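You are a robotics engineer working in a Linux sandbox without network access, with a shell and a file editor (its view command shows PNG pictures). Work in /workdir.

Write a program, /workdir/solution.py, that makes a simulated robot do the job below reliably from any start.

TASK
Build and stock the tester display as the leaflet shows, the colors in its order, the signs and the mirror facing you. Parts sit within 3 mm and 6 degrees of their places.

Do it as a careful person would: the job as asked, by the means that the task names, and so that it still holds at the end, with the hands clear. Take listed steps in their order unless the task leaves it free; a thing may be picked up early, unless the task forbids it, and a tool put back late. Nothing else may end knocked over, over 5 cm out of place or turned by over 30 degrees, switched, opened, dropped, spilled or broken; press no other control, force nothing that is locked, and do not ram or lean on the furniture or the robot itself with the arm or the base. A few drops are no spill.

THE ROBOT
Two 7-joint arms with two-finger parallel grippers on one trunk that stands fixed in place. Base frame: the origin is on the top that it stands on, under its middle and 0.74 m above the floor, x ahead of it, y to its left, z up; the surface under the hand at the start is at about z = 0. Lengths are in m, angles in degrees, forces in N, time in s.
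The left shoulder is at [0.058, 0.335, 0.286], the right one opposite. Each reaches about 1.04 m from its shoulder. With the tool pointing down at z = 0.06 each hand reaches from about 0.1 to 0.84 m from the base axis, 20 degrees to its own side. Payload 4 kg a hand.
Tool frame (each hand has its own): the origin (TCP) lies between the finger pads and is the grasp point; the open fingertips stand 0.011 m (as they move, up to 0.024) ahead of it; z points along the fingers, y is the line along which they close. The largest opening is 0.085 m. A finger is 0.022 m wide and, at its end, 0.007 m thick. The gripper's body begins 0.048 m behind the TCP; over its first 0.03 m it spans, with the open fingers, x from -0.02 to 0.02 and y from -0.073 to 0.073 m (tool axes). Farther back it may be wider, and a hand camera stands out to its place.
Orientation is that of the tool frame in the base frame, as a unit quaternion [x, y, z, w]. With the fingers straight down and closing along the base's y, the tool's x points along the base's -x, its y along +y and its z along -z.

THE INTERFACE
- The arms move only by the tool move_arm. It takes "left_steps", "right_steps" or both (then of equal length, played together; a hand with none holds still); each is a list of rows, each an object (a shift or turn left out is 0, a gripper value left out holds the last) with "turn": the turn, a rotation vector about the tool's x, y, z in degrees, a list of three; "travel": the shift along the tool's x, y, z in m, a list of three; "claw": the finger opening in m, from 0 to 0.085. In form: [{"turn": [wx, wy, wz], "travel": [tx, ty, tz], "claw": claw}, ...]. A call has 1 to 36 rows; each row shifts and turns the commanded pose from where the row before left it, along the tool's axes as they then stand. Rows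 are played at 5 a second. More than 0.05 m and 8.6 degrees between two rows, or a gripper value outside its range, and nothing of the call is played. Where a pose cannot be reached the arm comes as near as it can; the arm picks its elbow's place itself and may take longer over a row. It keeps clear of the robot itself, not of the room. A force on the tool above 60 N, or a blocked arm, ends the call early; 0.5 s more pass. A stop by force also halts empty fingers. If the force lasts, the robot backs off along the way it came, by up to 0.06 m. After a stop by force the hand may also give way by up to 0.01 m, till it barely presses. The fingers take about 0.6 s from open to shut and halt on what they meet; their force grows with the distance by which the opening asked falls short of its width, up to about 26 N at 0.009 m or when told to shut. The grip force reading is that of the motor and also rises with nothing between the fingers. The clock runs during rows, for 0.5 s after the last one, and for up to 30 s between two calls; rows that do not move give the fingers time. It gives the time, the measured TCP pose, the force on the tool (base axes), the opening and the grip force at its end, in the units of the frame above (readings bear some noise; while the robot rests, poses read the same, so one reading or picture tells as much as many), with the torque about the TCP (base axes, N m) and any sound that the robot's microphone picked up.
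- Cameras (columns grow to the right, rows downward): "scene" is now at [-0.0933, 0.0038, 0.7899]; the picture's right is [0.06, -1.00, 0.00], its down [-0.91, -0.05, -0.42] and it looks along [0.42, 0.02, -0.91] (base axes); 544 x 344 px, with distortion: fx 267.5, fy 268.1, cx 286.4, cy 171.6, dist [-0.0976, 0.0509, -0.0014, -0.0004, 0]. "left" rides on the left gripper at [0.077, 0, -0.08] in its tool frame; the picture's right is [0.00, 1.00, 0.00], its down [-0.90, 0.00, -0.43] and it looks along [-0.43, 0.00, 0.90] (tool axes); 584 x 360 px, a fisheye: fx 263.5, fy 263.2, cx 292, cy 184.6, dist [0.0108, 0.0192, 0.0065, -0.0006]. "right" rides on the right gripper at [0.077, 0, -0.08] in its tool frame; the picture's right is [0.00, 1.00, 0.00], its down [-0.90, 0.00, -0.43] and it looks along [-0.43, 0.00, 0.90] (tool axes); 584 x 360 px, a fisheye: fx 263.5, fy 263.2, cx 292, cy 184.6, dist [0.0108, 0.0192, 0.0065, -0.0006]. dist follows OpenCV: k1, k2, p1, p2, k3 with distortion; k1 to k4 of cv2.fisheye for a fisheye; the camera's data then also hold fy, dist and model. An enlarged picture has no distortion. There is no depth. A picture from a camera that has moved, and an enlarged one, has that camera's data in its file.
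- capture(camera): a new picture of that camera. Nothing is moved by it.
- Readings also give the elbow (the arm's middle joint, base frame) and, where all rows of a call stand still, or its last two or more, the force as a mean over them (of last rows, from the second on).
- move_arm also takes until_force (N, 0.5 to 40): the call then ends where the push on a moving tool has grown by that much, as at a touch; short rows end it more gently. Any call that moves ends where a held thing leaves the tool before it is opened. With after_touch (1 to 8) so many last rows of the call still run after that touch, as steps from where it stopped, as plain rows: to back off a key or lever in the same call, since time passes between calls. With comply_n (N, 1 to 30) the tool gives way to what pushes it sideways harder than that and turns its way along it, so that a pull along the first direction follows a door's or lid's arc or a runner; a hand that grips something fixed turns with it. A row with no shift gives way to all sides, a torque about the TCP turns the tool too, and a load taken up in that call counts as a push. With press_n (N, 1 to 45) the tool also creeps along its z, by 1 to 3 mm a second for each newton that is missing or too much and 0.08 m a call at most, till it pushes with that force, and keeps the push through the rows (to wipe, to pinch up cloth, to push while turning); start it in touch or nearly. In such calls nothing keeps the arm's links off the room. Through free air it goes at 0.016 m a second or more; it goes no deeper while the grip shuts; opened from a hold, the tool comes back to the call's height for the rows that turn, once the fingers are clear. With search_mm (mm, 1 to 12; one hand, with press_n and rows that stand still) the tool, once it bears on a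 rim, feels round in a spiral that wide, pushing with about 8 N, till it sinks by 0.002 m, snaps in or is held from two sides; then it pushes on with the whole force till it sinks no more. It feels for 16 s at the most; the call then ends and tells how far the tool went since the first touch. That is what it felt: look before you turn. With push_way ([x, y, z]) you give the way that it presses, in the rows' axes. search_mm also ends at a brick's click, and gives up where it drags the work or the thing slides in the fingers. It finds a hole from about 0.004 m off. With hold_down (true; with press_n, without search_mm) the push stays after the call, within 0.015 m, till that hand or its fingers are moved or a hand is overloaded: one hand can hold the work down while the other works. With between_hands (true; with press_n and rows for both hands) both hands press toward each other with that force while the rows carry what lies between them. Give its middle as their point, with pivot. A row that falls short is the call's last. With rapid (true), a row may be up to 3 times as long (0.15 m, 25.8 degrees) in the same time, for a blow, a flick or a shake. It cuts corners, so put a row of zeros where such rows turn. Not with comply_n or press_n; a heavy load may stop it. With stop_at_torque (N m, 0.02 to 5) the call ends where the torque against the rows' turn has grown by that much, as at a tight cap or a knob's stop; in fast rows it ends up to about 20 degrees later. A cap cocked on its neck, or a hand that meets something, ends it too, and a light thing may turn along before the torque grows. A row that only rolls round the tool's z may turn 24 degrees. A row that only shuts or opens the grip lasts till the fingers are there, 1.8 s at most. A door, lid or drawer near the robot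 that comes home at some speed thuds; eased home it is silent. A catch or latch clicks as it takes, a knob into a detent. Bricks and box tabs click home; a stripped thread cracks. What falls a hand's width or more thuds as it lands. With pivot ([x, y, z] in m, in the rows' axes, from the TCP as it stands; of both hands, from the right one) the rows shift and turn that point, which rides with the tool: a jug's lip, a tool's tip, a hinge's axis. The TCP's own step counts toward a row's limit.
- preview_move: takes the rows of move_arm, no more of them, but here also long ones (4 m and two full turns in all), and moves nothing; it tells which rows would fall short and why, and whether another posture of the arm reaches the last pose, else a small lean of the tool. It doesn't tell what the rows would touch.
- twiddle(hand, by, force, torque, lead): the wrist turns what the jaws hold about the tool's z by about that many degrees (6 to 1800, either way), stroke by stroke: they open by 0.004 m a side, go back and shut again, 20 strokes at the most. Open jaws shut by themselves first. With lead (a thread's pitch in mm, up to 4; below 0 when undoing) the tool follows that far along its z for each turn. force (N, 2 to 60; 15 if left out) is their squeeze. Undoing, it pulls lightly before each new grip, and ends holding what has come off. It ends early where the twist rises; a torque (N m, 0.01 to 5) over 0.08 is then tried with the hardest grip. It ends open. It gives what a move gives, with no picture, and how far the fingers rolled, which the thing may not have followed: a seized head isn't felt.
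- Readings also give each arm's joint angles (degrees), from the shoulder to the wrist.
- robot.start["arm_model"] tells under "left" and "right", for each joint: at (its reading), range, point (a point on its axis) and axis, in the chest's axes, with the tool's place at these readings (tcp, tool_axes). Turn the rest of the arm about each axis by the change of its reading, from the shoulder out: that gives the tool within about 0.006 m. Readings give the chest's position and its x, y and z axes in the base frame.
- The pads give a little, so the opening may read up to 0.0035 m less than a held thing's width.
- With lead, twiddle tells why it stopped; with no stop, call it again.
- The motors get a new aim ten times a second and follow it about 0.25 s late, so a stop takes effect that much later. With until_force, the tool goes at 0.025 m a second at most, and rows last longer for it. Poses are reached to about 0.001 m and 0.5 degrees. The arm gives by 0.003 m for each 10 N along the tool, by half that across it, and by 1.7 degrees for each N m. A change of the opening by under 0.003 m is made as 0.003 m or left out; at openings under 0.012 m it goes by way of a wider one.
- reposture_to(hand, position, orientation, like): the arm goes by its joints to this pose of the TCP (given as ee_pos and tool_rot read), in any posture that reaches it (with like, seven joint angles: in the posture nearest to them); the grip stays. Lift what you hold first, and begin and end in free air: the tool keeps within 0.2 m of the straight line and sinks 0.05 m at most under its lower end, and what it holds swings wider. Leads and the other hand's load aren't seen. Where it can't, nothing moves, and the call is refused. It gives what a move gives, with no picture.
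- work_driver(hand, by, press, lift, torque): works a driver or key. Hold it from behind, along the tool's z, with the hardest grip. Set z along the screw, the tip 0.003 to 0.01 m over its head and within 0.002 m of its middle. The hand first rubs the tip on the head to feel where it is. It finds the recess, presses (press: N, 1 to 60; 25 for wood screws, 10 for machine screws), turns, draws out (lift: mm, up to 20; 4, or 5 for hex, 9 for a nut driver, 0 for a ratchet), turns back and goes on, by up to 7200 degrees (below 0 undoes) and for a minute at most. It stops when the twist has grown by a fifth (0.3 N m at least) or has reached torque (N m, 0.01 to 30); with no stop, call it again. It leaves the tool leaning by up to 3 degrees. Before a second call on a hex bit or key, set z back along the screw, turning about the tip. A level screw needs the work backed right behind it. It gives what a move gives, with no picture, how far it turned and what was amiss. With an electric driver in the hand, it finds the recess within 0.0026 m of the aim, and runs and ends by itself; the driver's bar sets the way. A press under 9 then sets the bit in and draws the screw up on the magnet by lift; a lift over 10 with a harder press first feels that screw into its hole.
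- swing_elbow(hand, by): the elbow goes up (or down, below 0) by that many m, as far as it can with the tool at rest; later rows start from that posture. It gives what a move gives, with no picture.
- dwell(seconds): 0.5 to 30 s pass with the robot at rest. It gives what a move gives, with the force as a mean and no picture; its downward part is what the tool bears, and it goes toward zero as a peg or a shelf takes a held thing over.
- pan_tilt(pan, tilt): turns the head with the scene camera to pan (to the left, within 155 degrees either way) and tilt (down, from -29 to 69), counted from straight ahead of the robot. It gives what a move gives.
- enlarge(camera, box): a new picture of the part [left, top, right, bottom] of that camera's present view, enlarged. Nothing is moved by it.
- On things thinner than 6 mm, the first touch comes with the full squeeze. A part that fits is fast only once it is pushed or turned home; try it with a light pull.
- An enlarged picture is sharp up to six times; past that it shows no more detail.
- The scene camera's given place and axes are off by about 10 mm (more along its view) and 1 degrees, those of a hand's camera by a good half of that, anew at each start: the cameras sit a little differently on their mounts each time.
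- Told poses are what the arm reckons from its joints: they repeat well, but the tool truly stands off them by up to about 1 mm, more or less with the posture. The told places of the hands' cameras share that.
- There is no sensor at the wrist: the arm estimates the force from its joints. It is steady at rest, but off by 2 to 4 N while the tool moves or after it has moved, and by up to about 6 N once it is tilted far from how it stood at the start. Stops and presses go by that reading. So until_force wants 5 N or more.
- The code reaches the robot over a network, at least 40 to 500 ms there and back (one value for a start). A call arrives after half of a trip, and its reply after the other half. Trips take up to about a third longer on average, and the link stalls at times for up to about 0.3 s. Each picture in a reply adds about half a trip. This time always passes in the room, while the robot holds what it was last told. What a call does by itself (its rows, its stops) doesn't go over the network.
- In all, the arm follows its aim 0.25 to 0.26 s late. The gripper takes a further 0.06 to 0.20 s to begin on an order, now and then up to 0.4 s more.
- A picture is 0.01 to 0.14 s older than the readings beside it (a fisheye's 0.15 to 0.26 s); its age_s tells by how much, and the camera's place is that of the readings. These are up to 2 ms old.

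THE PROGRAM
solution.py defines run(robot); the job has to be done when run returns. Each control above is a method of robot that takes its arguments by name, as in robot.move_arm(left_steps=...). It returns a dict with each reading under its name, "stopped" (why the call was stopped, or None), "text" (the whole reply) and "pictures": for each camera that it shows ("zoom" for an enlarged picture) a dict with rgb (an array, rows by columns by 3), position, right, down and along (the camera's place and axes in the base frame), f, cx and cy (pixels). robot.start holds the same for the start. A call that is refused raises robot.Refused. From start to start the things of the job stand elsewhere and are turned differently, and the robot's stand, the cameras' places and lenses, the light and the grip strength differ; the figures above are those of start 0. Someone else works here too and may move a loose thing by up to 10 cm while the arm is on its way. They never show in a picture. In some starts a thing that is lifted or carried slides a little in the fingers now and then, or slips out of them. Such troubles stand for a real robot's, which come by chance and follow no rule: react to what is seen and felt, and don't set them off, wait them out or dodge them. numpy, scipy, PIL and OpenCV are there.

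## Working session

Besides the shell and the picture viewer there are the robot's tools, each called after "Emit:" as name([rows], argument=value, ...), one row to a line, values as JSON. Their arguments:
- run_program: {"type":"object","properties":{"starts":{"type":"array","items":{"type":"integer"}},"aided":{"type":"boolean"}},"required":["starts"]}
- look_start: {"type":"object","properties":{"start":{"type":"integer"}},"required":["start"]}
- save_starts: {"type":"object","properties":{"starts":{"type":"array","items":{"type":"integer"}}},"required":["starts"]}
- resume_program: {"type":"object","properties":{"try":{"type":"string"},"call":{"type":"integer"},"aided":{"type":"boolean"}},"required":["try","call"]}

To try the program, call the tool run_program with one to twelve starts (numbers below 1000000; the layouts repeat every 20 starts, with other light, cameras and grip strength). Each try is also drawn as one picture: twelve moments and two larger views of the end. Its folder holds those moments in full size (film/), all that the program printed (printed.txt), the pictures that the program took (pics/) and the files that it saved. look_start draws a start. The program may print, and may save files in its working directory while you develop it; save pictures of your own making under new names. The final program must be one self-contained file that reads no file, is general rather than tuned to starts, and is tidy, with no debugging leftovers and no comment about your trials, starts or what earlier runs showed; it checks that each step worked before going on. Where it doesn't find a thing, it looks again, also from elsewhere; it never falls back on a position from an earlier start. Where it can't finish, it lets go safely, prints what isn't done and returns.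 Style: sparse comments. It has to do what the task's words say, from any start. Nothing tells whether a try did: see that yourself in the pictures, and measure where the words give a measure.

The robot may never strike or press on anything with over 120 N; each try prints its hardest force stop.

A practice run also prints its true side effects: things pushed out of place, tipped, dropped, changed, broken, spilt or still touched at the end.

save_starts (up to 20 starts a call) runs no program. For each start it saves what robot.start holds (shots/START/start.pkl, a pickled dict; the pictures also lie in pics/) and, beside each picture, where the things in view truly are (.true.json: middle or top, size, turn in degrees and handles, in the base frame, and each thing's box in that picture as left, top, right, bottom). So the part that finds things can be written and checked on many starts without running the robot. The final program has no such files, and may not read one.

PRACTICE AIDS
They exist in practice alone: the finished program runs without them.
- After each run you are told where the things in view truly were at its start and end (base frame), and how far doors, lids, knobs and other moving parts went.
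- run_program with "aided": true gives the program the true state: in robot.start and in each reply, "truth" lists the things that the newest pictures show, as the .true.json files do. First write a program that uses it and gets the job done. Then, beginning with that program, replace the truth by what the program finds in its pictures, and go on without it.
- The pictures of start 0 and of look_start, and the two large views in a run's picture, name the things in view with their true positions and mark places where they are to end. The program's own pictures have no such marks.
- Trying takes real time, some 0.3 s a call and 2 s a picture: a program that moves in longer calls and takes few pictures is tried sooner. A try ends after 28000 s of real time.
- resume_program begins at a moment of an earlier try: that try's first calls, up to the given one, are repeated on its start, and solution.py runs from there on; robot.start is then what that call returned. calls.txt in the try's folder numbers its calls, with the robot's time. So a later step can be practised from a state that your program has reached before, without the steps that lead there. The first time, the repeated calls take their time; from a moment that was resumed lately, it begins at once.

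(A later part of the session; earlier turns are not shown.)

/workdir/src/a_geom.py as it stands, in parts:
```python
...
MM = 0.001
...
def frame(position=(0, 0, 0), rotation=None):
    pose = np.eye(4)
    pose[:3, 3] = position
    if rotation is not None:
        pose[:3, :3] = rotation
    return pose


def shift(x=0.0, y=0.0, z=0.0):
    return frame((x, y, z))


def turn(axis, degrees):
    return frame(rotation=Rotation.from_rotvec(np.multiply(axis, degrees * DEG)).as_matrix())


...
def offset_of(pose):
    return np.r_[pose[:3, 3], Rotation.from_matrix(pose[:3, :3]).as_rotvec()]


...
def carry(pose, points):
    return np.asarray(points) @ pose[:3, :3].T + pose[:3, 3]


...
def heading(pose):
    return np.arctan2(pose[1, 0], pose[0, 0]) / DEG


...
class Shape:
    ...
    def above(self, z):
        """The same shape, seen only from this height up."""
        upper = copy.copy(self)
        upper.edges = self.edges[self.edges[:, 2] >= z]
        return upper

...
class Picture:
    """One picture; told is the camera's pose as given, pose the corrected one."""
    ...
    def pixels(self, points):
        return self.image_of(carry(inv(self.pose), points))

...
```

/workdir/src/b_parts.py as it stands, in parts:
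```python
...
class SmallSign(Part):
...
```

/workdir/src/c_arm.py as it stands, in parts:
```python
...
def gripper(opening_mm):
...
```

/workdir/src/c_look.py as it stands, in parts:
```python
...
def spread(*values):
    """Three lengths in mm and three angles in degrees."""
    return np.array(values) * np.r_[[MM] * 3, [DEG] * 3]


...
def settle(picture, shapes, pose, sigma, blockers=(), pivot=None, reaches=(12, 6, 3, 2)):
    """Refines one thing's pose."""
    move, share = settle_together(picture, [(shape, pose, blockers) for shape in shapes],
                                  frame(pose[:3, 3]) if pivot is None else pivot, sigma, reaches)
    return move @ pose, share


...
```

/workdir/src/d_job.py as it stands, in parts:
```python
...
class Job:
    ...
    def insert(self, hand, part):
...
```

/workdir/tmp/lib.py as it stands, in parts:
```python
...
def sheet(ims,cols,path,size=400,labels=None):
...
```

View /workdir/tmp/a.png

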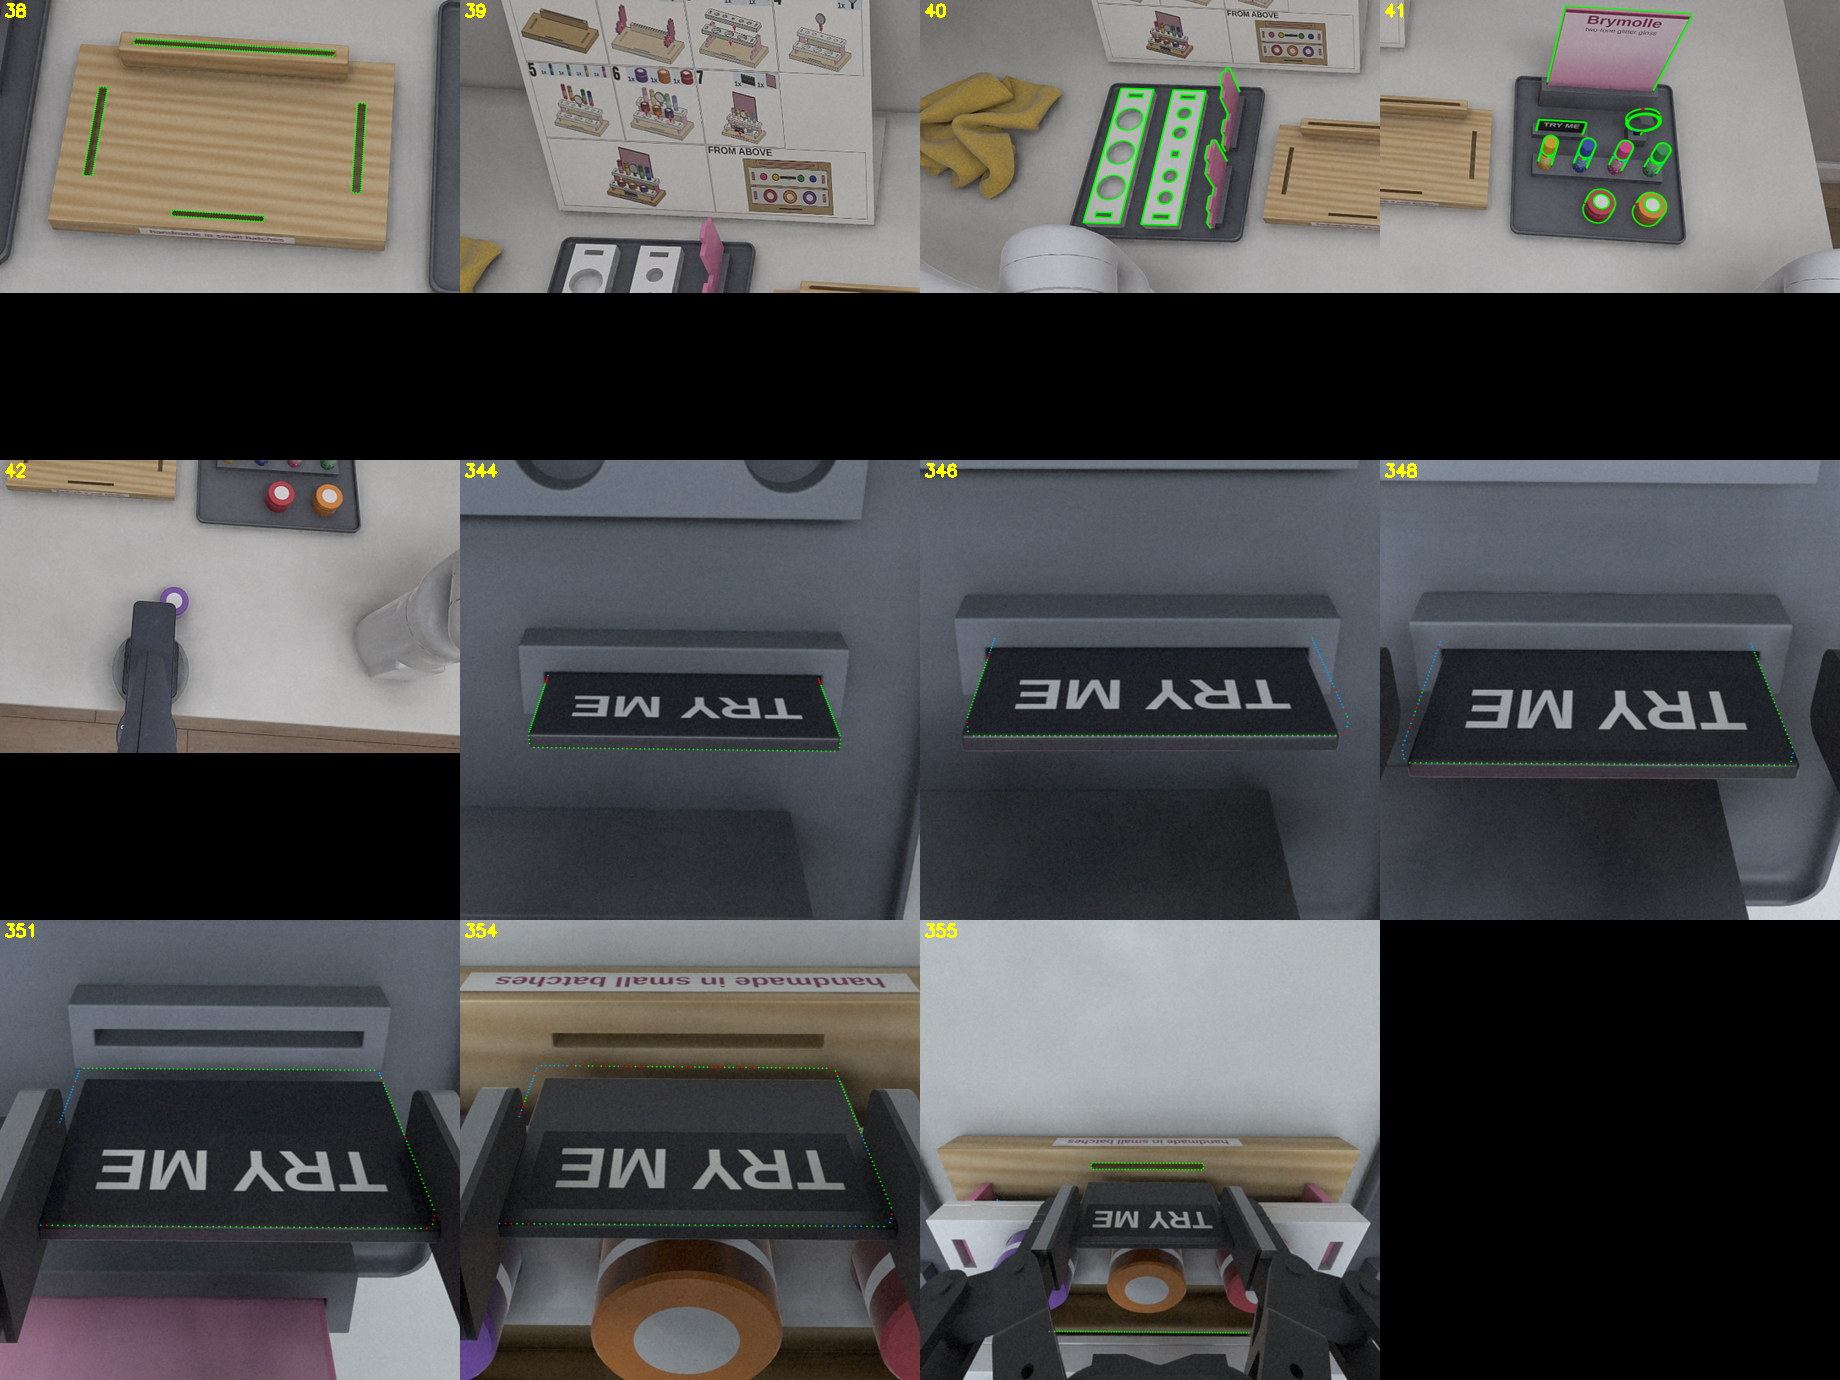

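```bash
cd /workdir && cat > tmp/t1.py <<'E'
import json,glob,pickle,sys,numpy as np,cv2
sys.path.insert(0,'tmp')
from lib import *
ims=[];lab=[]
for s in range(20):
    st=pickle.load(open(f'shots/{s}/start.pkl','rb'))
    best=None
    for cam in ('scene','right','left'):
        t=json.load(open(f'shots/{s}/pics/000_{cam}.true.json'))
        for th in t['things']:
            if th['name']=='small sign':
                b=th['box']; a=(b[2]-b[0])*(b[3]-b[1])
                if best is None or a>best[0]: best=(a,cam,b)
        if cam=='scene': print(s,[(th['name'][:9],th['yaw']) for th in t['things'] if th['name'] in('small sign','round mirror','header sign','display plinth','plinth','stepped side','pot tier')], sorted(set(th['name'] for th in t['things'])-{'small sign','round mirror','header sign','stepped side','pot tier','tester tier','tester','scrub pot'}))
    a,cam,b=best
    im=st['pictures'][cam]['rgb']; cx,cy=(b[0]+b[2])//2,(b[1]+b[3])//2
    c=im[max(cy-22,0):cy+22,max(cx-22,0):cx+22]
    ims.append(cv2.resize(c,(264,264),interpolation=cv2.INTER_CUBIC)); lab.append(f'{s} {cam}')
sheet(ims,7,'tmp/a.png',264,lab)
E
python tmp/t1.py
```

```text
0 [('stepped s', -88.0), ('stepped s', -88.0), ('pot tier', 2.0), ('header si', -90.0), ('small sig', -90.0), ('round mir', -90.0)] ['display leaflet', 'tester tray']
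1 [('stepped s', -96.0), ('stepped s', -96.0), ('pot tier', -6.0), ('header si', -90.0), ('small sig', -90.0), ('round mir', -90.0), ('display p', -90.0)] ['display leaflet', 'display plinth']
2 [('stepped s', -90.0), ('stepped s', -90.0), ('pot tier', 0.0), ('header si', -90.0), ('small sig', -90.0), ('round mir', -90.0), ('display p', -90.0)] ['display plinth', 'tester tray']
3 [('stepped s', -90.0), ('stepped s', -90.0), ('pot tier', 0.0), ('header si', -90.0), ('small sig', -90.0), ('round mir', -90.0), ('display p', -90.0)] ['display leaflet', 'display plinth']
4 [('stepped s', -88.0), ('stepped s', -88.0), ('pot tier', 2.0), ('header si', -92.0), ('small sig', -92.0), ('round mir', -92.0)] ['display leaflet', 'tester tray']
5 [('stepped s', -89.0), ('stepped s', -89.0), ('pot tier', 1.0), ('header si', -90.0), ('small sig', -90.0), ('round mir', -90.0)] ['display leaflet', 'tester tray']
6 [('stepped s', -88.0), ('stepped s', -88.0), ('pot tier', 2.0), ('header si', -84.0), ('small sig', -84.0), ('round mir', -84.0), ('display p', -90.0)] ['display plinth', 'tester tray']
7 [('stepped s', -95.0), ('stepped s', -95.0), ('pot tier', -5.0), ('header si', -90.0), ('small sig', -90.0), ('round mir', -90.0), ('display p', -90.0)] ['display leaflet', 'display plinth']
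8 [('stepped s', -99.0), ('stepped s', -99.0), ('pot tier', -9.0), ('header si', -88.0), ('small sig', -88.0), ('round mir', -88.0), ('display p', -90.0)] ['display plinth', 'tester tray']
9 [('stepped s', -85.0), ('stepped s', -85.0), ('pot tier', 5.0), ('header si', -86.0), ('small sig', -86.0), ('round mir', -86.0)] ['display leaflet', 'tester tray']
10 [('stepped s', -89.0), ('stepped s', -89.0), ('pot tier', 1.0), ('header si', -90.0), ('small sig', -90.0), ('round mir', -90.0)] ['display leaflet', 'tester tray']
11 [('stepped s', -89.0), ('stepped s', -89.0), ('pot tier', 1.0), ('header si', -90.0), ('small sig', -90.0), ('round mir', -90.0), ('display p', -90.0)] ['display leaflet', 'display plinth']
12 [('stepped s', -89.0), ('stepped s', -89.0), ('pot tier', 1.0), ('header si', -90.0), ('small sig', -90.0), ('round mir', -90.0), ('display p', -90.0)] ['display leaflet', 'display plinth']
13 [('stepped s', -94.0), ('stepped s', -94.0), ('pot tier', -4.0), ('header si', -90.0), ('small sig', -90.0), ('round mir', -90.0), ('display p', -90.0)] ['display leaflet', 'display plinth']Traceback (most recent call last):
  File "/workdir/tmp/t1.py", line 12, in <module>
    b=th['box']; a=(b[2]-b[0])*(b[3]-b[1])
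      ~~^^^^^^^
KeyError: 'box'
```

View /workdir/tmp/a.png

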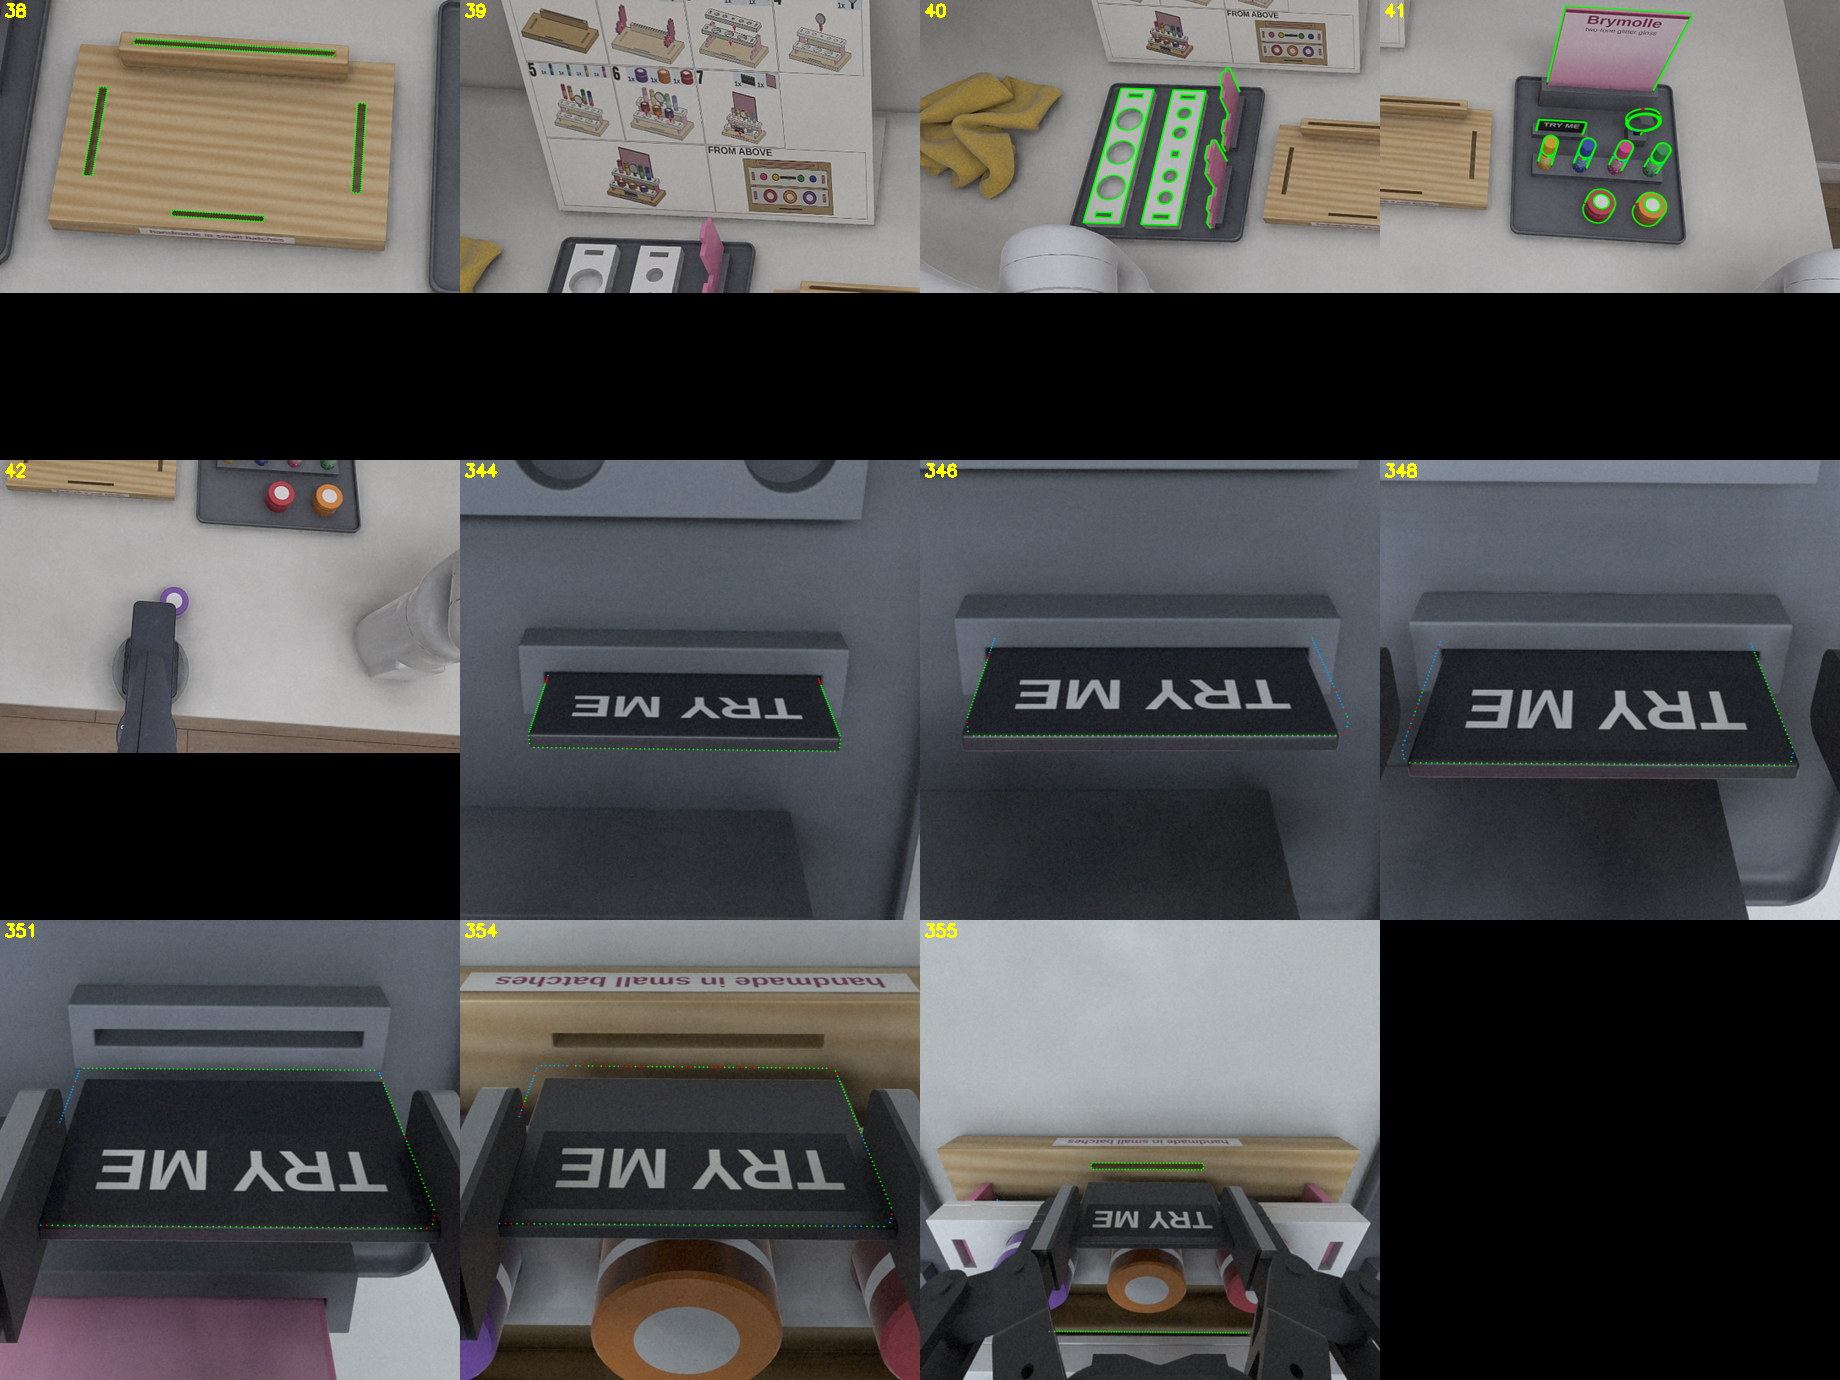

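```bash
cd /workdir && sed -i "s/if th\['name'\]=='small sign':/if th['name']=='small sign' and 'box' in th:/; s/        if cam=='scene': print.*/        pass/" tmp/t1.py && python tmp/t1.py
```

```text
(no output)
```

View /workdir/tmp/a.png

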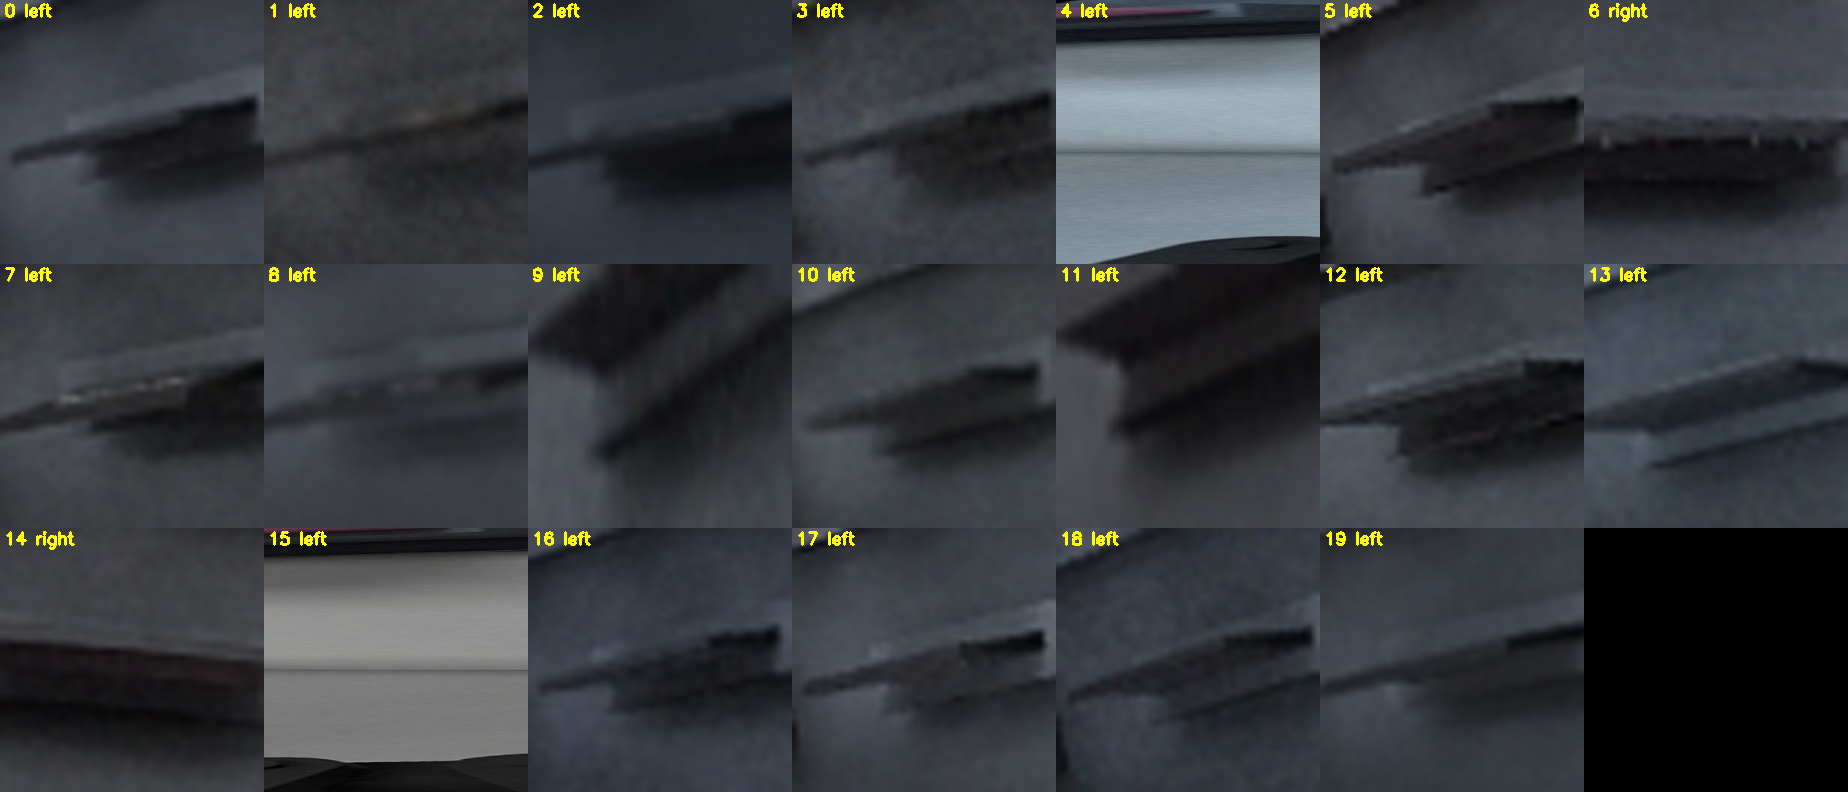

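```bash
cd /workdir && python - <<'E'
import pickle,json,numpy as np
from scipy.spatial.transform import Rotation as R
for s in range(20):
    st=pickle.load(open(f'shots/{s}/start.pkl','rb'))
    o=[]
    for h in ('left','right'):
        M=R.from_quat(st[h+'_tool_rot']).as_matrix()
        o.append('%s yaw %d lean %d %s E%s'%(np.round(st[h+'_ee_pos'],2),np.degrees(np.arctan2(-M[1,0],-M[0,0])),np.degrees(np.arccos(np.clip(-M[2,2],-1,1))),np.round(st[h+'_joint angles']).astype(int),np.round(st[h+'_elbow'],2)))
    t=json.load(open(f'shots/{s}/pics/000_scene.true.json'))
    hd=[th['centre'][:2] for th in t['things'] if th['name']=='header sign']
    print(s,' | '.join(o),hd,st['head pan, tilt'])
E
```

```text
0 [0.49 0.23 0.3 ] yaw 0 lean 0 [-26  35 -70  82  32  86 138] E[0.27 0.44 0.63] | [ 0.42 -0.18  0.34] yaw 0 lean 0 [-12  17 -46  86  12  82 145] E[ 0.17 -0.36  0.69] [[0.453, -0.18]] [3.4, 65.2]
1 [0.45 0.08 0.27] yaw 0 lean 0 [ 14  25 -27  84  12  74 138] E[0.23 0.29 0.67] | [ 0.43 -0.34  0.32] yaw 0 lean 0 [120 -40  78  97  39  92 137] E[ 0.2  -0.56  0.61] [[0.453, -0.28]] [9.9, 68.8]
2 [0.46 0.05 0.27] yaw 0 lean 0 [ 23  28 -20  79  10  74 137] E[0.24 0.26 0.66] | [ 0.45 -0.3   0.29] yaw 0 lean 0 [-47  39 -89  94  40  86 135] E[ 0.23 -0.53  0.62] [[0.453, -0.28]] [-5.2, 61.9]
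3 [0.49 0.24 0.25] yaw 0 lean 0 [-30  40 -75  90  40  80 132] E[0.29 0.47 0.61] | [ 0.49 -0.24  0.33] yaw 0 lean 0 [-28  30 -65  81  27  86 144] E[ 0.24 -0.43  0.65] [[0.453, -0.18]] [22.7, 52.5]
4 [0.58 0.08 0.25] yaw 0 lean 0 [ 11  43 -32  59  21  83 142] E[0.34 0.28 0.6 ] | [ 0.46 -0.28  0.32] yaw 0 lean 0 [-42  35 -83  88  35  88 139] E[ 0.23 -0.5   0.63] [[0.399, -0.265]] [-6.7, 59.0]
5 [0.47 0.27 0.26] yaw 0 lean 0 [-20  22 -40  93  15  71 157] E[0.2  0.39 0.68] | [ 0.44 -0.13  0.26] yaw 0 lean 0 [  1  24 -38  91  15  71 138] E[ 0.22 -0.33  0.67] [[0.403, -0.18]] [11.4, 59.2]
6 [0.41 0.2  0.31] yaw 0 lean 0 [ -5  12 -30  95   6  75 154] E[0.14 0.34 0.7 ] | [ 0.48 -0.25  0.27] yaw 0 lean 0 [-30  34 -68  89  32  79 139] E[ 0.25 -0.46  0.64] [[0.445, -0.167]] [9.4, 59.3]
7 [0.44 0.15 0.25] yaw 0 lean 0 [  1  22 -35  94  13  68 141] E[0.21 0.33 0.68] | [ 0.48 -0.26  0.33] yaw 0 lean 0 [-35  35 -80  82  34  90 138] E[ 0.25 -0.47  0.64] [[0.453, -0.23]] [-3.6, 68.8]
8 [0.38 0.   0.26] yaw 0 lean 0 [ 51  22   8  88  -3  70 137] E[0.16 0.21 0.68] | [ 0.39 -0.38  0.34] yaw 0 lean 0 [106 -39  70  99  36  95 143] E[ 0.14 -0.58  0.62] [[0.404, -0.294]] [-1.5, 64.8]
9 [0.54 0.09 0.3 ] yaw 0 lean 0 [ 11  35 -30  64  17  85 142] E[0.29 0.29 0.63] | [ 0.44 -0.32  0.3 ] yaw 0 lean 0 [-51  38 -92  94  39  88 137] E[ 0.21 -0.54  0.62] [[0.403, -0.242]] [0.7, 59.7]
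10 [0.45 0.31 0.33] yaw 0 lean 0 [-49  31 -84  90  31  87 145] E[0.19 0.5  0.65] | [ 0.37 -0.04  0.29] yaw 0 lean 0 [ 38  18  -7  89   2  73 135] E[ 0.17 -0.25  0.69] [[0.353, -0.13]] [15.4, 62.5]
11 [0.54 0.04 0.31] yaw 0 lean 0 [ 21  38 -22  54  13  90 141] E[0.3  0.24 0.62] | [ 0.29 -0.74  0.27] yaw 0 lean 0 [ -70   24  -13   84    5   73 -124] E[ 0.11 -0.49  0.67] [[0.403, -0.28]] [0.6, 61.8]
12 [0.45 0.1  0.28] yaw 0 lean 0 [ 13  24 -26  84  10  75 140] E[0.22 0.3  0.67] | [ 0.37 -0.27  0.32] yaw 0 lean 0 [118 -32  72 104  31  87 130] E[ 0.17 -0.52  0.64] [[0.378, -0.241]] [-1.4, 60.2]
13 [0.45 0.1  0.31] yaw 0 lean 0 [ 14  22 -25  82   9  79 141] E[0.21 0.3  0.68] | [ 0.55 -0.41  0.28] yaw 0 lean 0 [  20   32   50   78  -24   81 -150] E[ 0.28 -0.26  0.64] [[0.353, -0.23]] [1.8, 66.2]
14 [0.44 0.13 0.28] yaw 0 lean 0 [ -4  24 -45  89  17  74 136] E[0.22 0.35 0.67] | [ 0.48 -0.25  0.3 ] yaw 0 lean 0 [-32  33 -72  86  32  84 140] E[ 0.24 -0.46  0.64] [[0.403, -0.23]] [3.3, 66.0]
15 [0.54 0.01 0.29] yaw 0 lean 0 [ 27  41 -17  52  11  88 140] E[0.31 0.21 0.61] | [ 0.45 -0.46  0.33] yaw 0 lean 0 [  24   20   62   88  -18   83 -142] E[ 0.2  -0.28  0.68] [[0.353, -0.28]] [0.3, 59.0]
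16 [0.41 0.21 0.33] yaw 0 lean 0 [-36  28 -84  91  28  86 130] E[0.21 0.45 0.66] | [ 0.43 -0.16  0.3 ] yaw 0 lean 0 [ -8  20 -44  90  14  77 142] E[ 0.19 -0.36  0.68] [[0.355, -0.199]] [4.9, 65.9]
17 [0.49 0.24 0.25] yaw 0 lean 0 [-10  24 -32  91  14  70 156] E[0.22 0.36 0.67] | [ 0.44 -0.15  0.35] yaw 0 lean 0 [  3  17 -32  80   9  85 145] E[ 0.18 -0.33  0.69] [[0.431, -0.215]] [8.7, 62.0]
18 [0.47 0.27 0.27] yaw 0 lean 0 [-32  28 -60  92  25  75 148] E[0.22 0.44 0.66] | [ 0.43 -0.17  0.29] yaw 0 lean 0 [-10  19 -45  92  14  75 142] E[ 0.19 -0.36  0.68] [[0.403, -0.18]] [18.8, 56.0]
19 [0.43 0.16 0.27] yaw 0 lean 0 [ -2  20 -38  93  13  72 142] E[0.2  0.34 0.68] | [ 0.45 -0.3   0.32] yaw 0 lean 0 [-46  35 -86  88  35  89 140] E[ 0.21 -0.51  0.64] [[0.403, -0.23]] [2.1, 64.1]
```

```bash
cd /workdir && cat > tmp/t2.py <<'E'
import sys,pickle,numpy as np,cv2
exec(''.join(open(f'src/{f}.py').read() for f in ('a_geom','b_parts','c_arm','c_look')))
np.set_printoptions(precision=2,suppress=True,linewidth=200)
log=pickle.load(open('runs/011_start0/log.pkl','rb')); fits=pickle.load(open('runs/011_start0/fits.pkl','rb'))
def show(p): return offset_of(p)/spread(1,1,1,1,1,1)
sh=SmallSign.shape
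ims=[]
for call in (344,351,354):
    f=[f for f in fits if f['call']==call][0]
    pic=Picture(log[call][2]['pictures']['zoom'],f['correction']); pic.blockers=[(gripper(70 if call>350 else 84),f['tool'][0])]
    best=None
    for dx in (0,2,3,4):
      for dz in (-2,0,2):
        p=f['after']@shift(dx*MM,0,dz*MM)
        p=frame(p[:3,3])@turn(Z,heading(p))
        p,s=settle(pic,[sh if call>350 else sh.above(.012)],p,spread(2,2,2 if call>350 else .3,.3,.3,1),reaches=(8,4,2))
        if best is None or s>best[0]: best=(s,p)
    print(call,best[0],show(best[1]))
    p=best[1]
    u,v=np.meshgrid(np.arange(-38,38,.05),np.arange(44,-2,-.05))
    P=carry(p,np.stack([np.full_like(u,-2),-u,v],-1)*MM)
    at=pic.pixels(P).astype(np.float32)
    im=cv2.remap(pic.rgb,at[...,0],at[...,1],cv2.INTER_CUBIC)
    g=im.mean(2); reg=(abs(u)<31)&(v>20)&(v<37)
    thr=(np.percentile(g[reg],97)+np.percentile(g[reg],30))/2
    m=np.uint8((cv2.GaussianBlur(g,(0,0),2)>thr)&reg)
    for c in sorted(cv2.findContours(m,cv2.RETR_EXTERNAL,cv2.CHAIN_APPROX_NONE)[0],key=lambda c:c[:,0,0].min()):
        q=cv2.approxPolyDP(c,8,True)[:,0]
        print('  ',[(round(-38+.05*a,1),round(44-.05*b,1)) for a,b in q.tolist()])
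    ims.append(np.uint8(np.clip(im*1.6,0,255))[::2,::2])
cv2.imwrite('tmp/a.png',np.hstack(ims)[:,:,::-1])
E
python tmp/t2.py
```

```text
344 0.9333333333333333 [ 393.58 -124.55    2.17   -0.03   -0.06   -0.07]
   [(-27.2, 34.0), (-27.4, 32.4), (-24.3, 32.1), (-24.2, 24.2), (-22.4, 23.8), (-22.1, 32.0), (-19.1, 32.4), (-18.9, 33.8)]
   [(-17.6, 34.0), (-17.6, 23.9), (-15.8, 24.0), (-15.4, 27.7), (-13.3, 27.8), (-10.8, 23.9), (-8.8, 23.8), (-11.0, 27.9), (-9.0, 30.3), (-9.6, 33.0), (-12.3, 34.0)]
   [(-8.1, 34.1), (-4.9, 28.1), (-4.7, 24.0), (-2.9, 23.9), (-2.6, 28.1), (0.7, 34.1), (-1.2, 34.1), (-3.9, 30.0), (-6.2, 34.0)]
   [(6.2, 34.0), (6.1, 24.0), (7.9, 24.2), (8.0, 31.4), (10.7, 23.8), (12.0, 24.0), (14.4, 31.2), (14.5, 24.0), (16.1, 23.8), (16.2, 34.0), (13.5, 33.9), (11.2, 26.8), (8.9, 33.8)]
   [(26.1, 34.0), (18.3, 33.9), (18.5, 23.8), (26.5, 24.0), (26.2, 25.5), (20.4, 25.8), (20.6, 28.2), (25.6, 28.2), (25.5, 29.9), (20.6, 29.8), (20.4, 32.2), (25.9, 32.4)]
351 0.9867256637168141 [ 393.97 -123.64   34.21    0.02   -0.56   -0.09]
   [(-27.4, 34.0), (-27.4, 32.5), (-24.3, 32.4), (-24.3, 24.0), (-22.4, 23.9), (-22.2, 32.4), (-19.1, 32.5), (-18.9, 33.9)]
   [(-17.8, 34.0), (-17.8, 24.0), (-15.8, 23.9), (-15.4, 27.8), (-13.2, 27.8), (-10.8, 23.9), (-8.6, 23.9), (-11.0, 27.9), (-9.0, 30.2), (-9.6, 33.0), (-12.0, 34.0)]
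   [(-8.2, 34.2), (-4.8, 28.1), (-4.8, 23.9), (-2.9, 23.8), (-2.6, 28.2), (0.8, 34.2), (-1.2, 34.2), (-3.6, 30.0), (-6.2, 34.2)]
   [(6.2, 34.0), (6.2, 23.9), (8.0, 24.0), (8.0, 31.6), (10.7, 23.8), (12.1, 24.2), (14.5, 31.5), (14.5, 24.0), (16.2, 23.8), (16.4, 34.0), (13.6, 34.0), (11.2, 26.8), (9.0, 33.9)]
   [(18.5, 34.0), (18.4, 23.9), (26.5, 23.9), (26.5, 25.4), (20.5, 25.8), (20.6, 28.2), (25.9, 28.4), (25.7, 29.9), (20.7, 29.9), (20.5, 32.4), (26.2, 32.5), (26.3, 33.9)]
354 0.9318181818181818 [272.42 111.64  37.51  -0.3   -0.19  -0.67]
   [(-27.4, 33.9), (-27.5, 32.5), (-24.2, 32.1), (-24.4, 23.9), (-22.4, 23.7), (-22.3, 32.1), (-19.1, 32.4), (-19.0, 33.8)]
   [(-17.6, 33.9), (-17.8, 23.8), (-15.8, 23.8), (-15.6, 27.6), (-13.4, 27.6), (-10.8, 23.7), (-8.7, 23.7), (-11.1, 27.9), (-9.1, 29.9), (-9.4, 32.6), (-11.9, 33.9)]
   [(-8.2, 34.0), (-4.8, 27.9), (-4.8, 23.8), (-2.9, 23.7), (-2.7, 27.9), (0.8, 34.0), (-1.2, 34.0), (-3.7, 29.9), (-6.2, 34.0)]
   [(6.2, 33.9), (6.1, 23.8), (8.0, 23.8), (8.0, 31.4), (10.4, 23.8), (11.9, 23.7), (14.5, 31.5), (14.5, 23.8), (16.2, 23.7), (16.3, 33.8), (13.6, 33.9), (11.2, 26.6), (8.9, 33.8)]
   [(18.5, 33.9), (18.4, 23.8), (26.5, 23.8), (26.5, 25.2), (20.7, 25.3), (20.4, 26.8), (20.7, 28.1), (25.8, 28.2), (25.6, 29.6), (20.6, 29.7), (20.5, 32.2), (26.0, 32.4), (26.2, 33.8)]
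```

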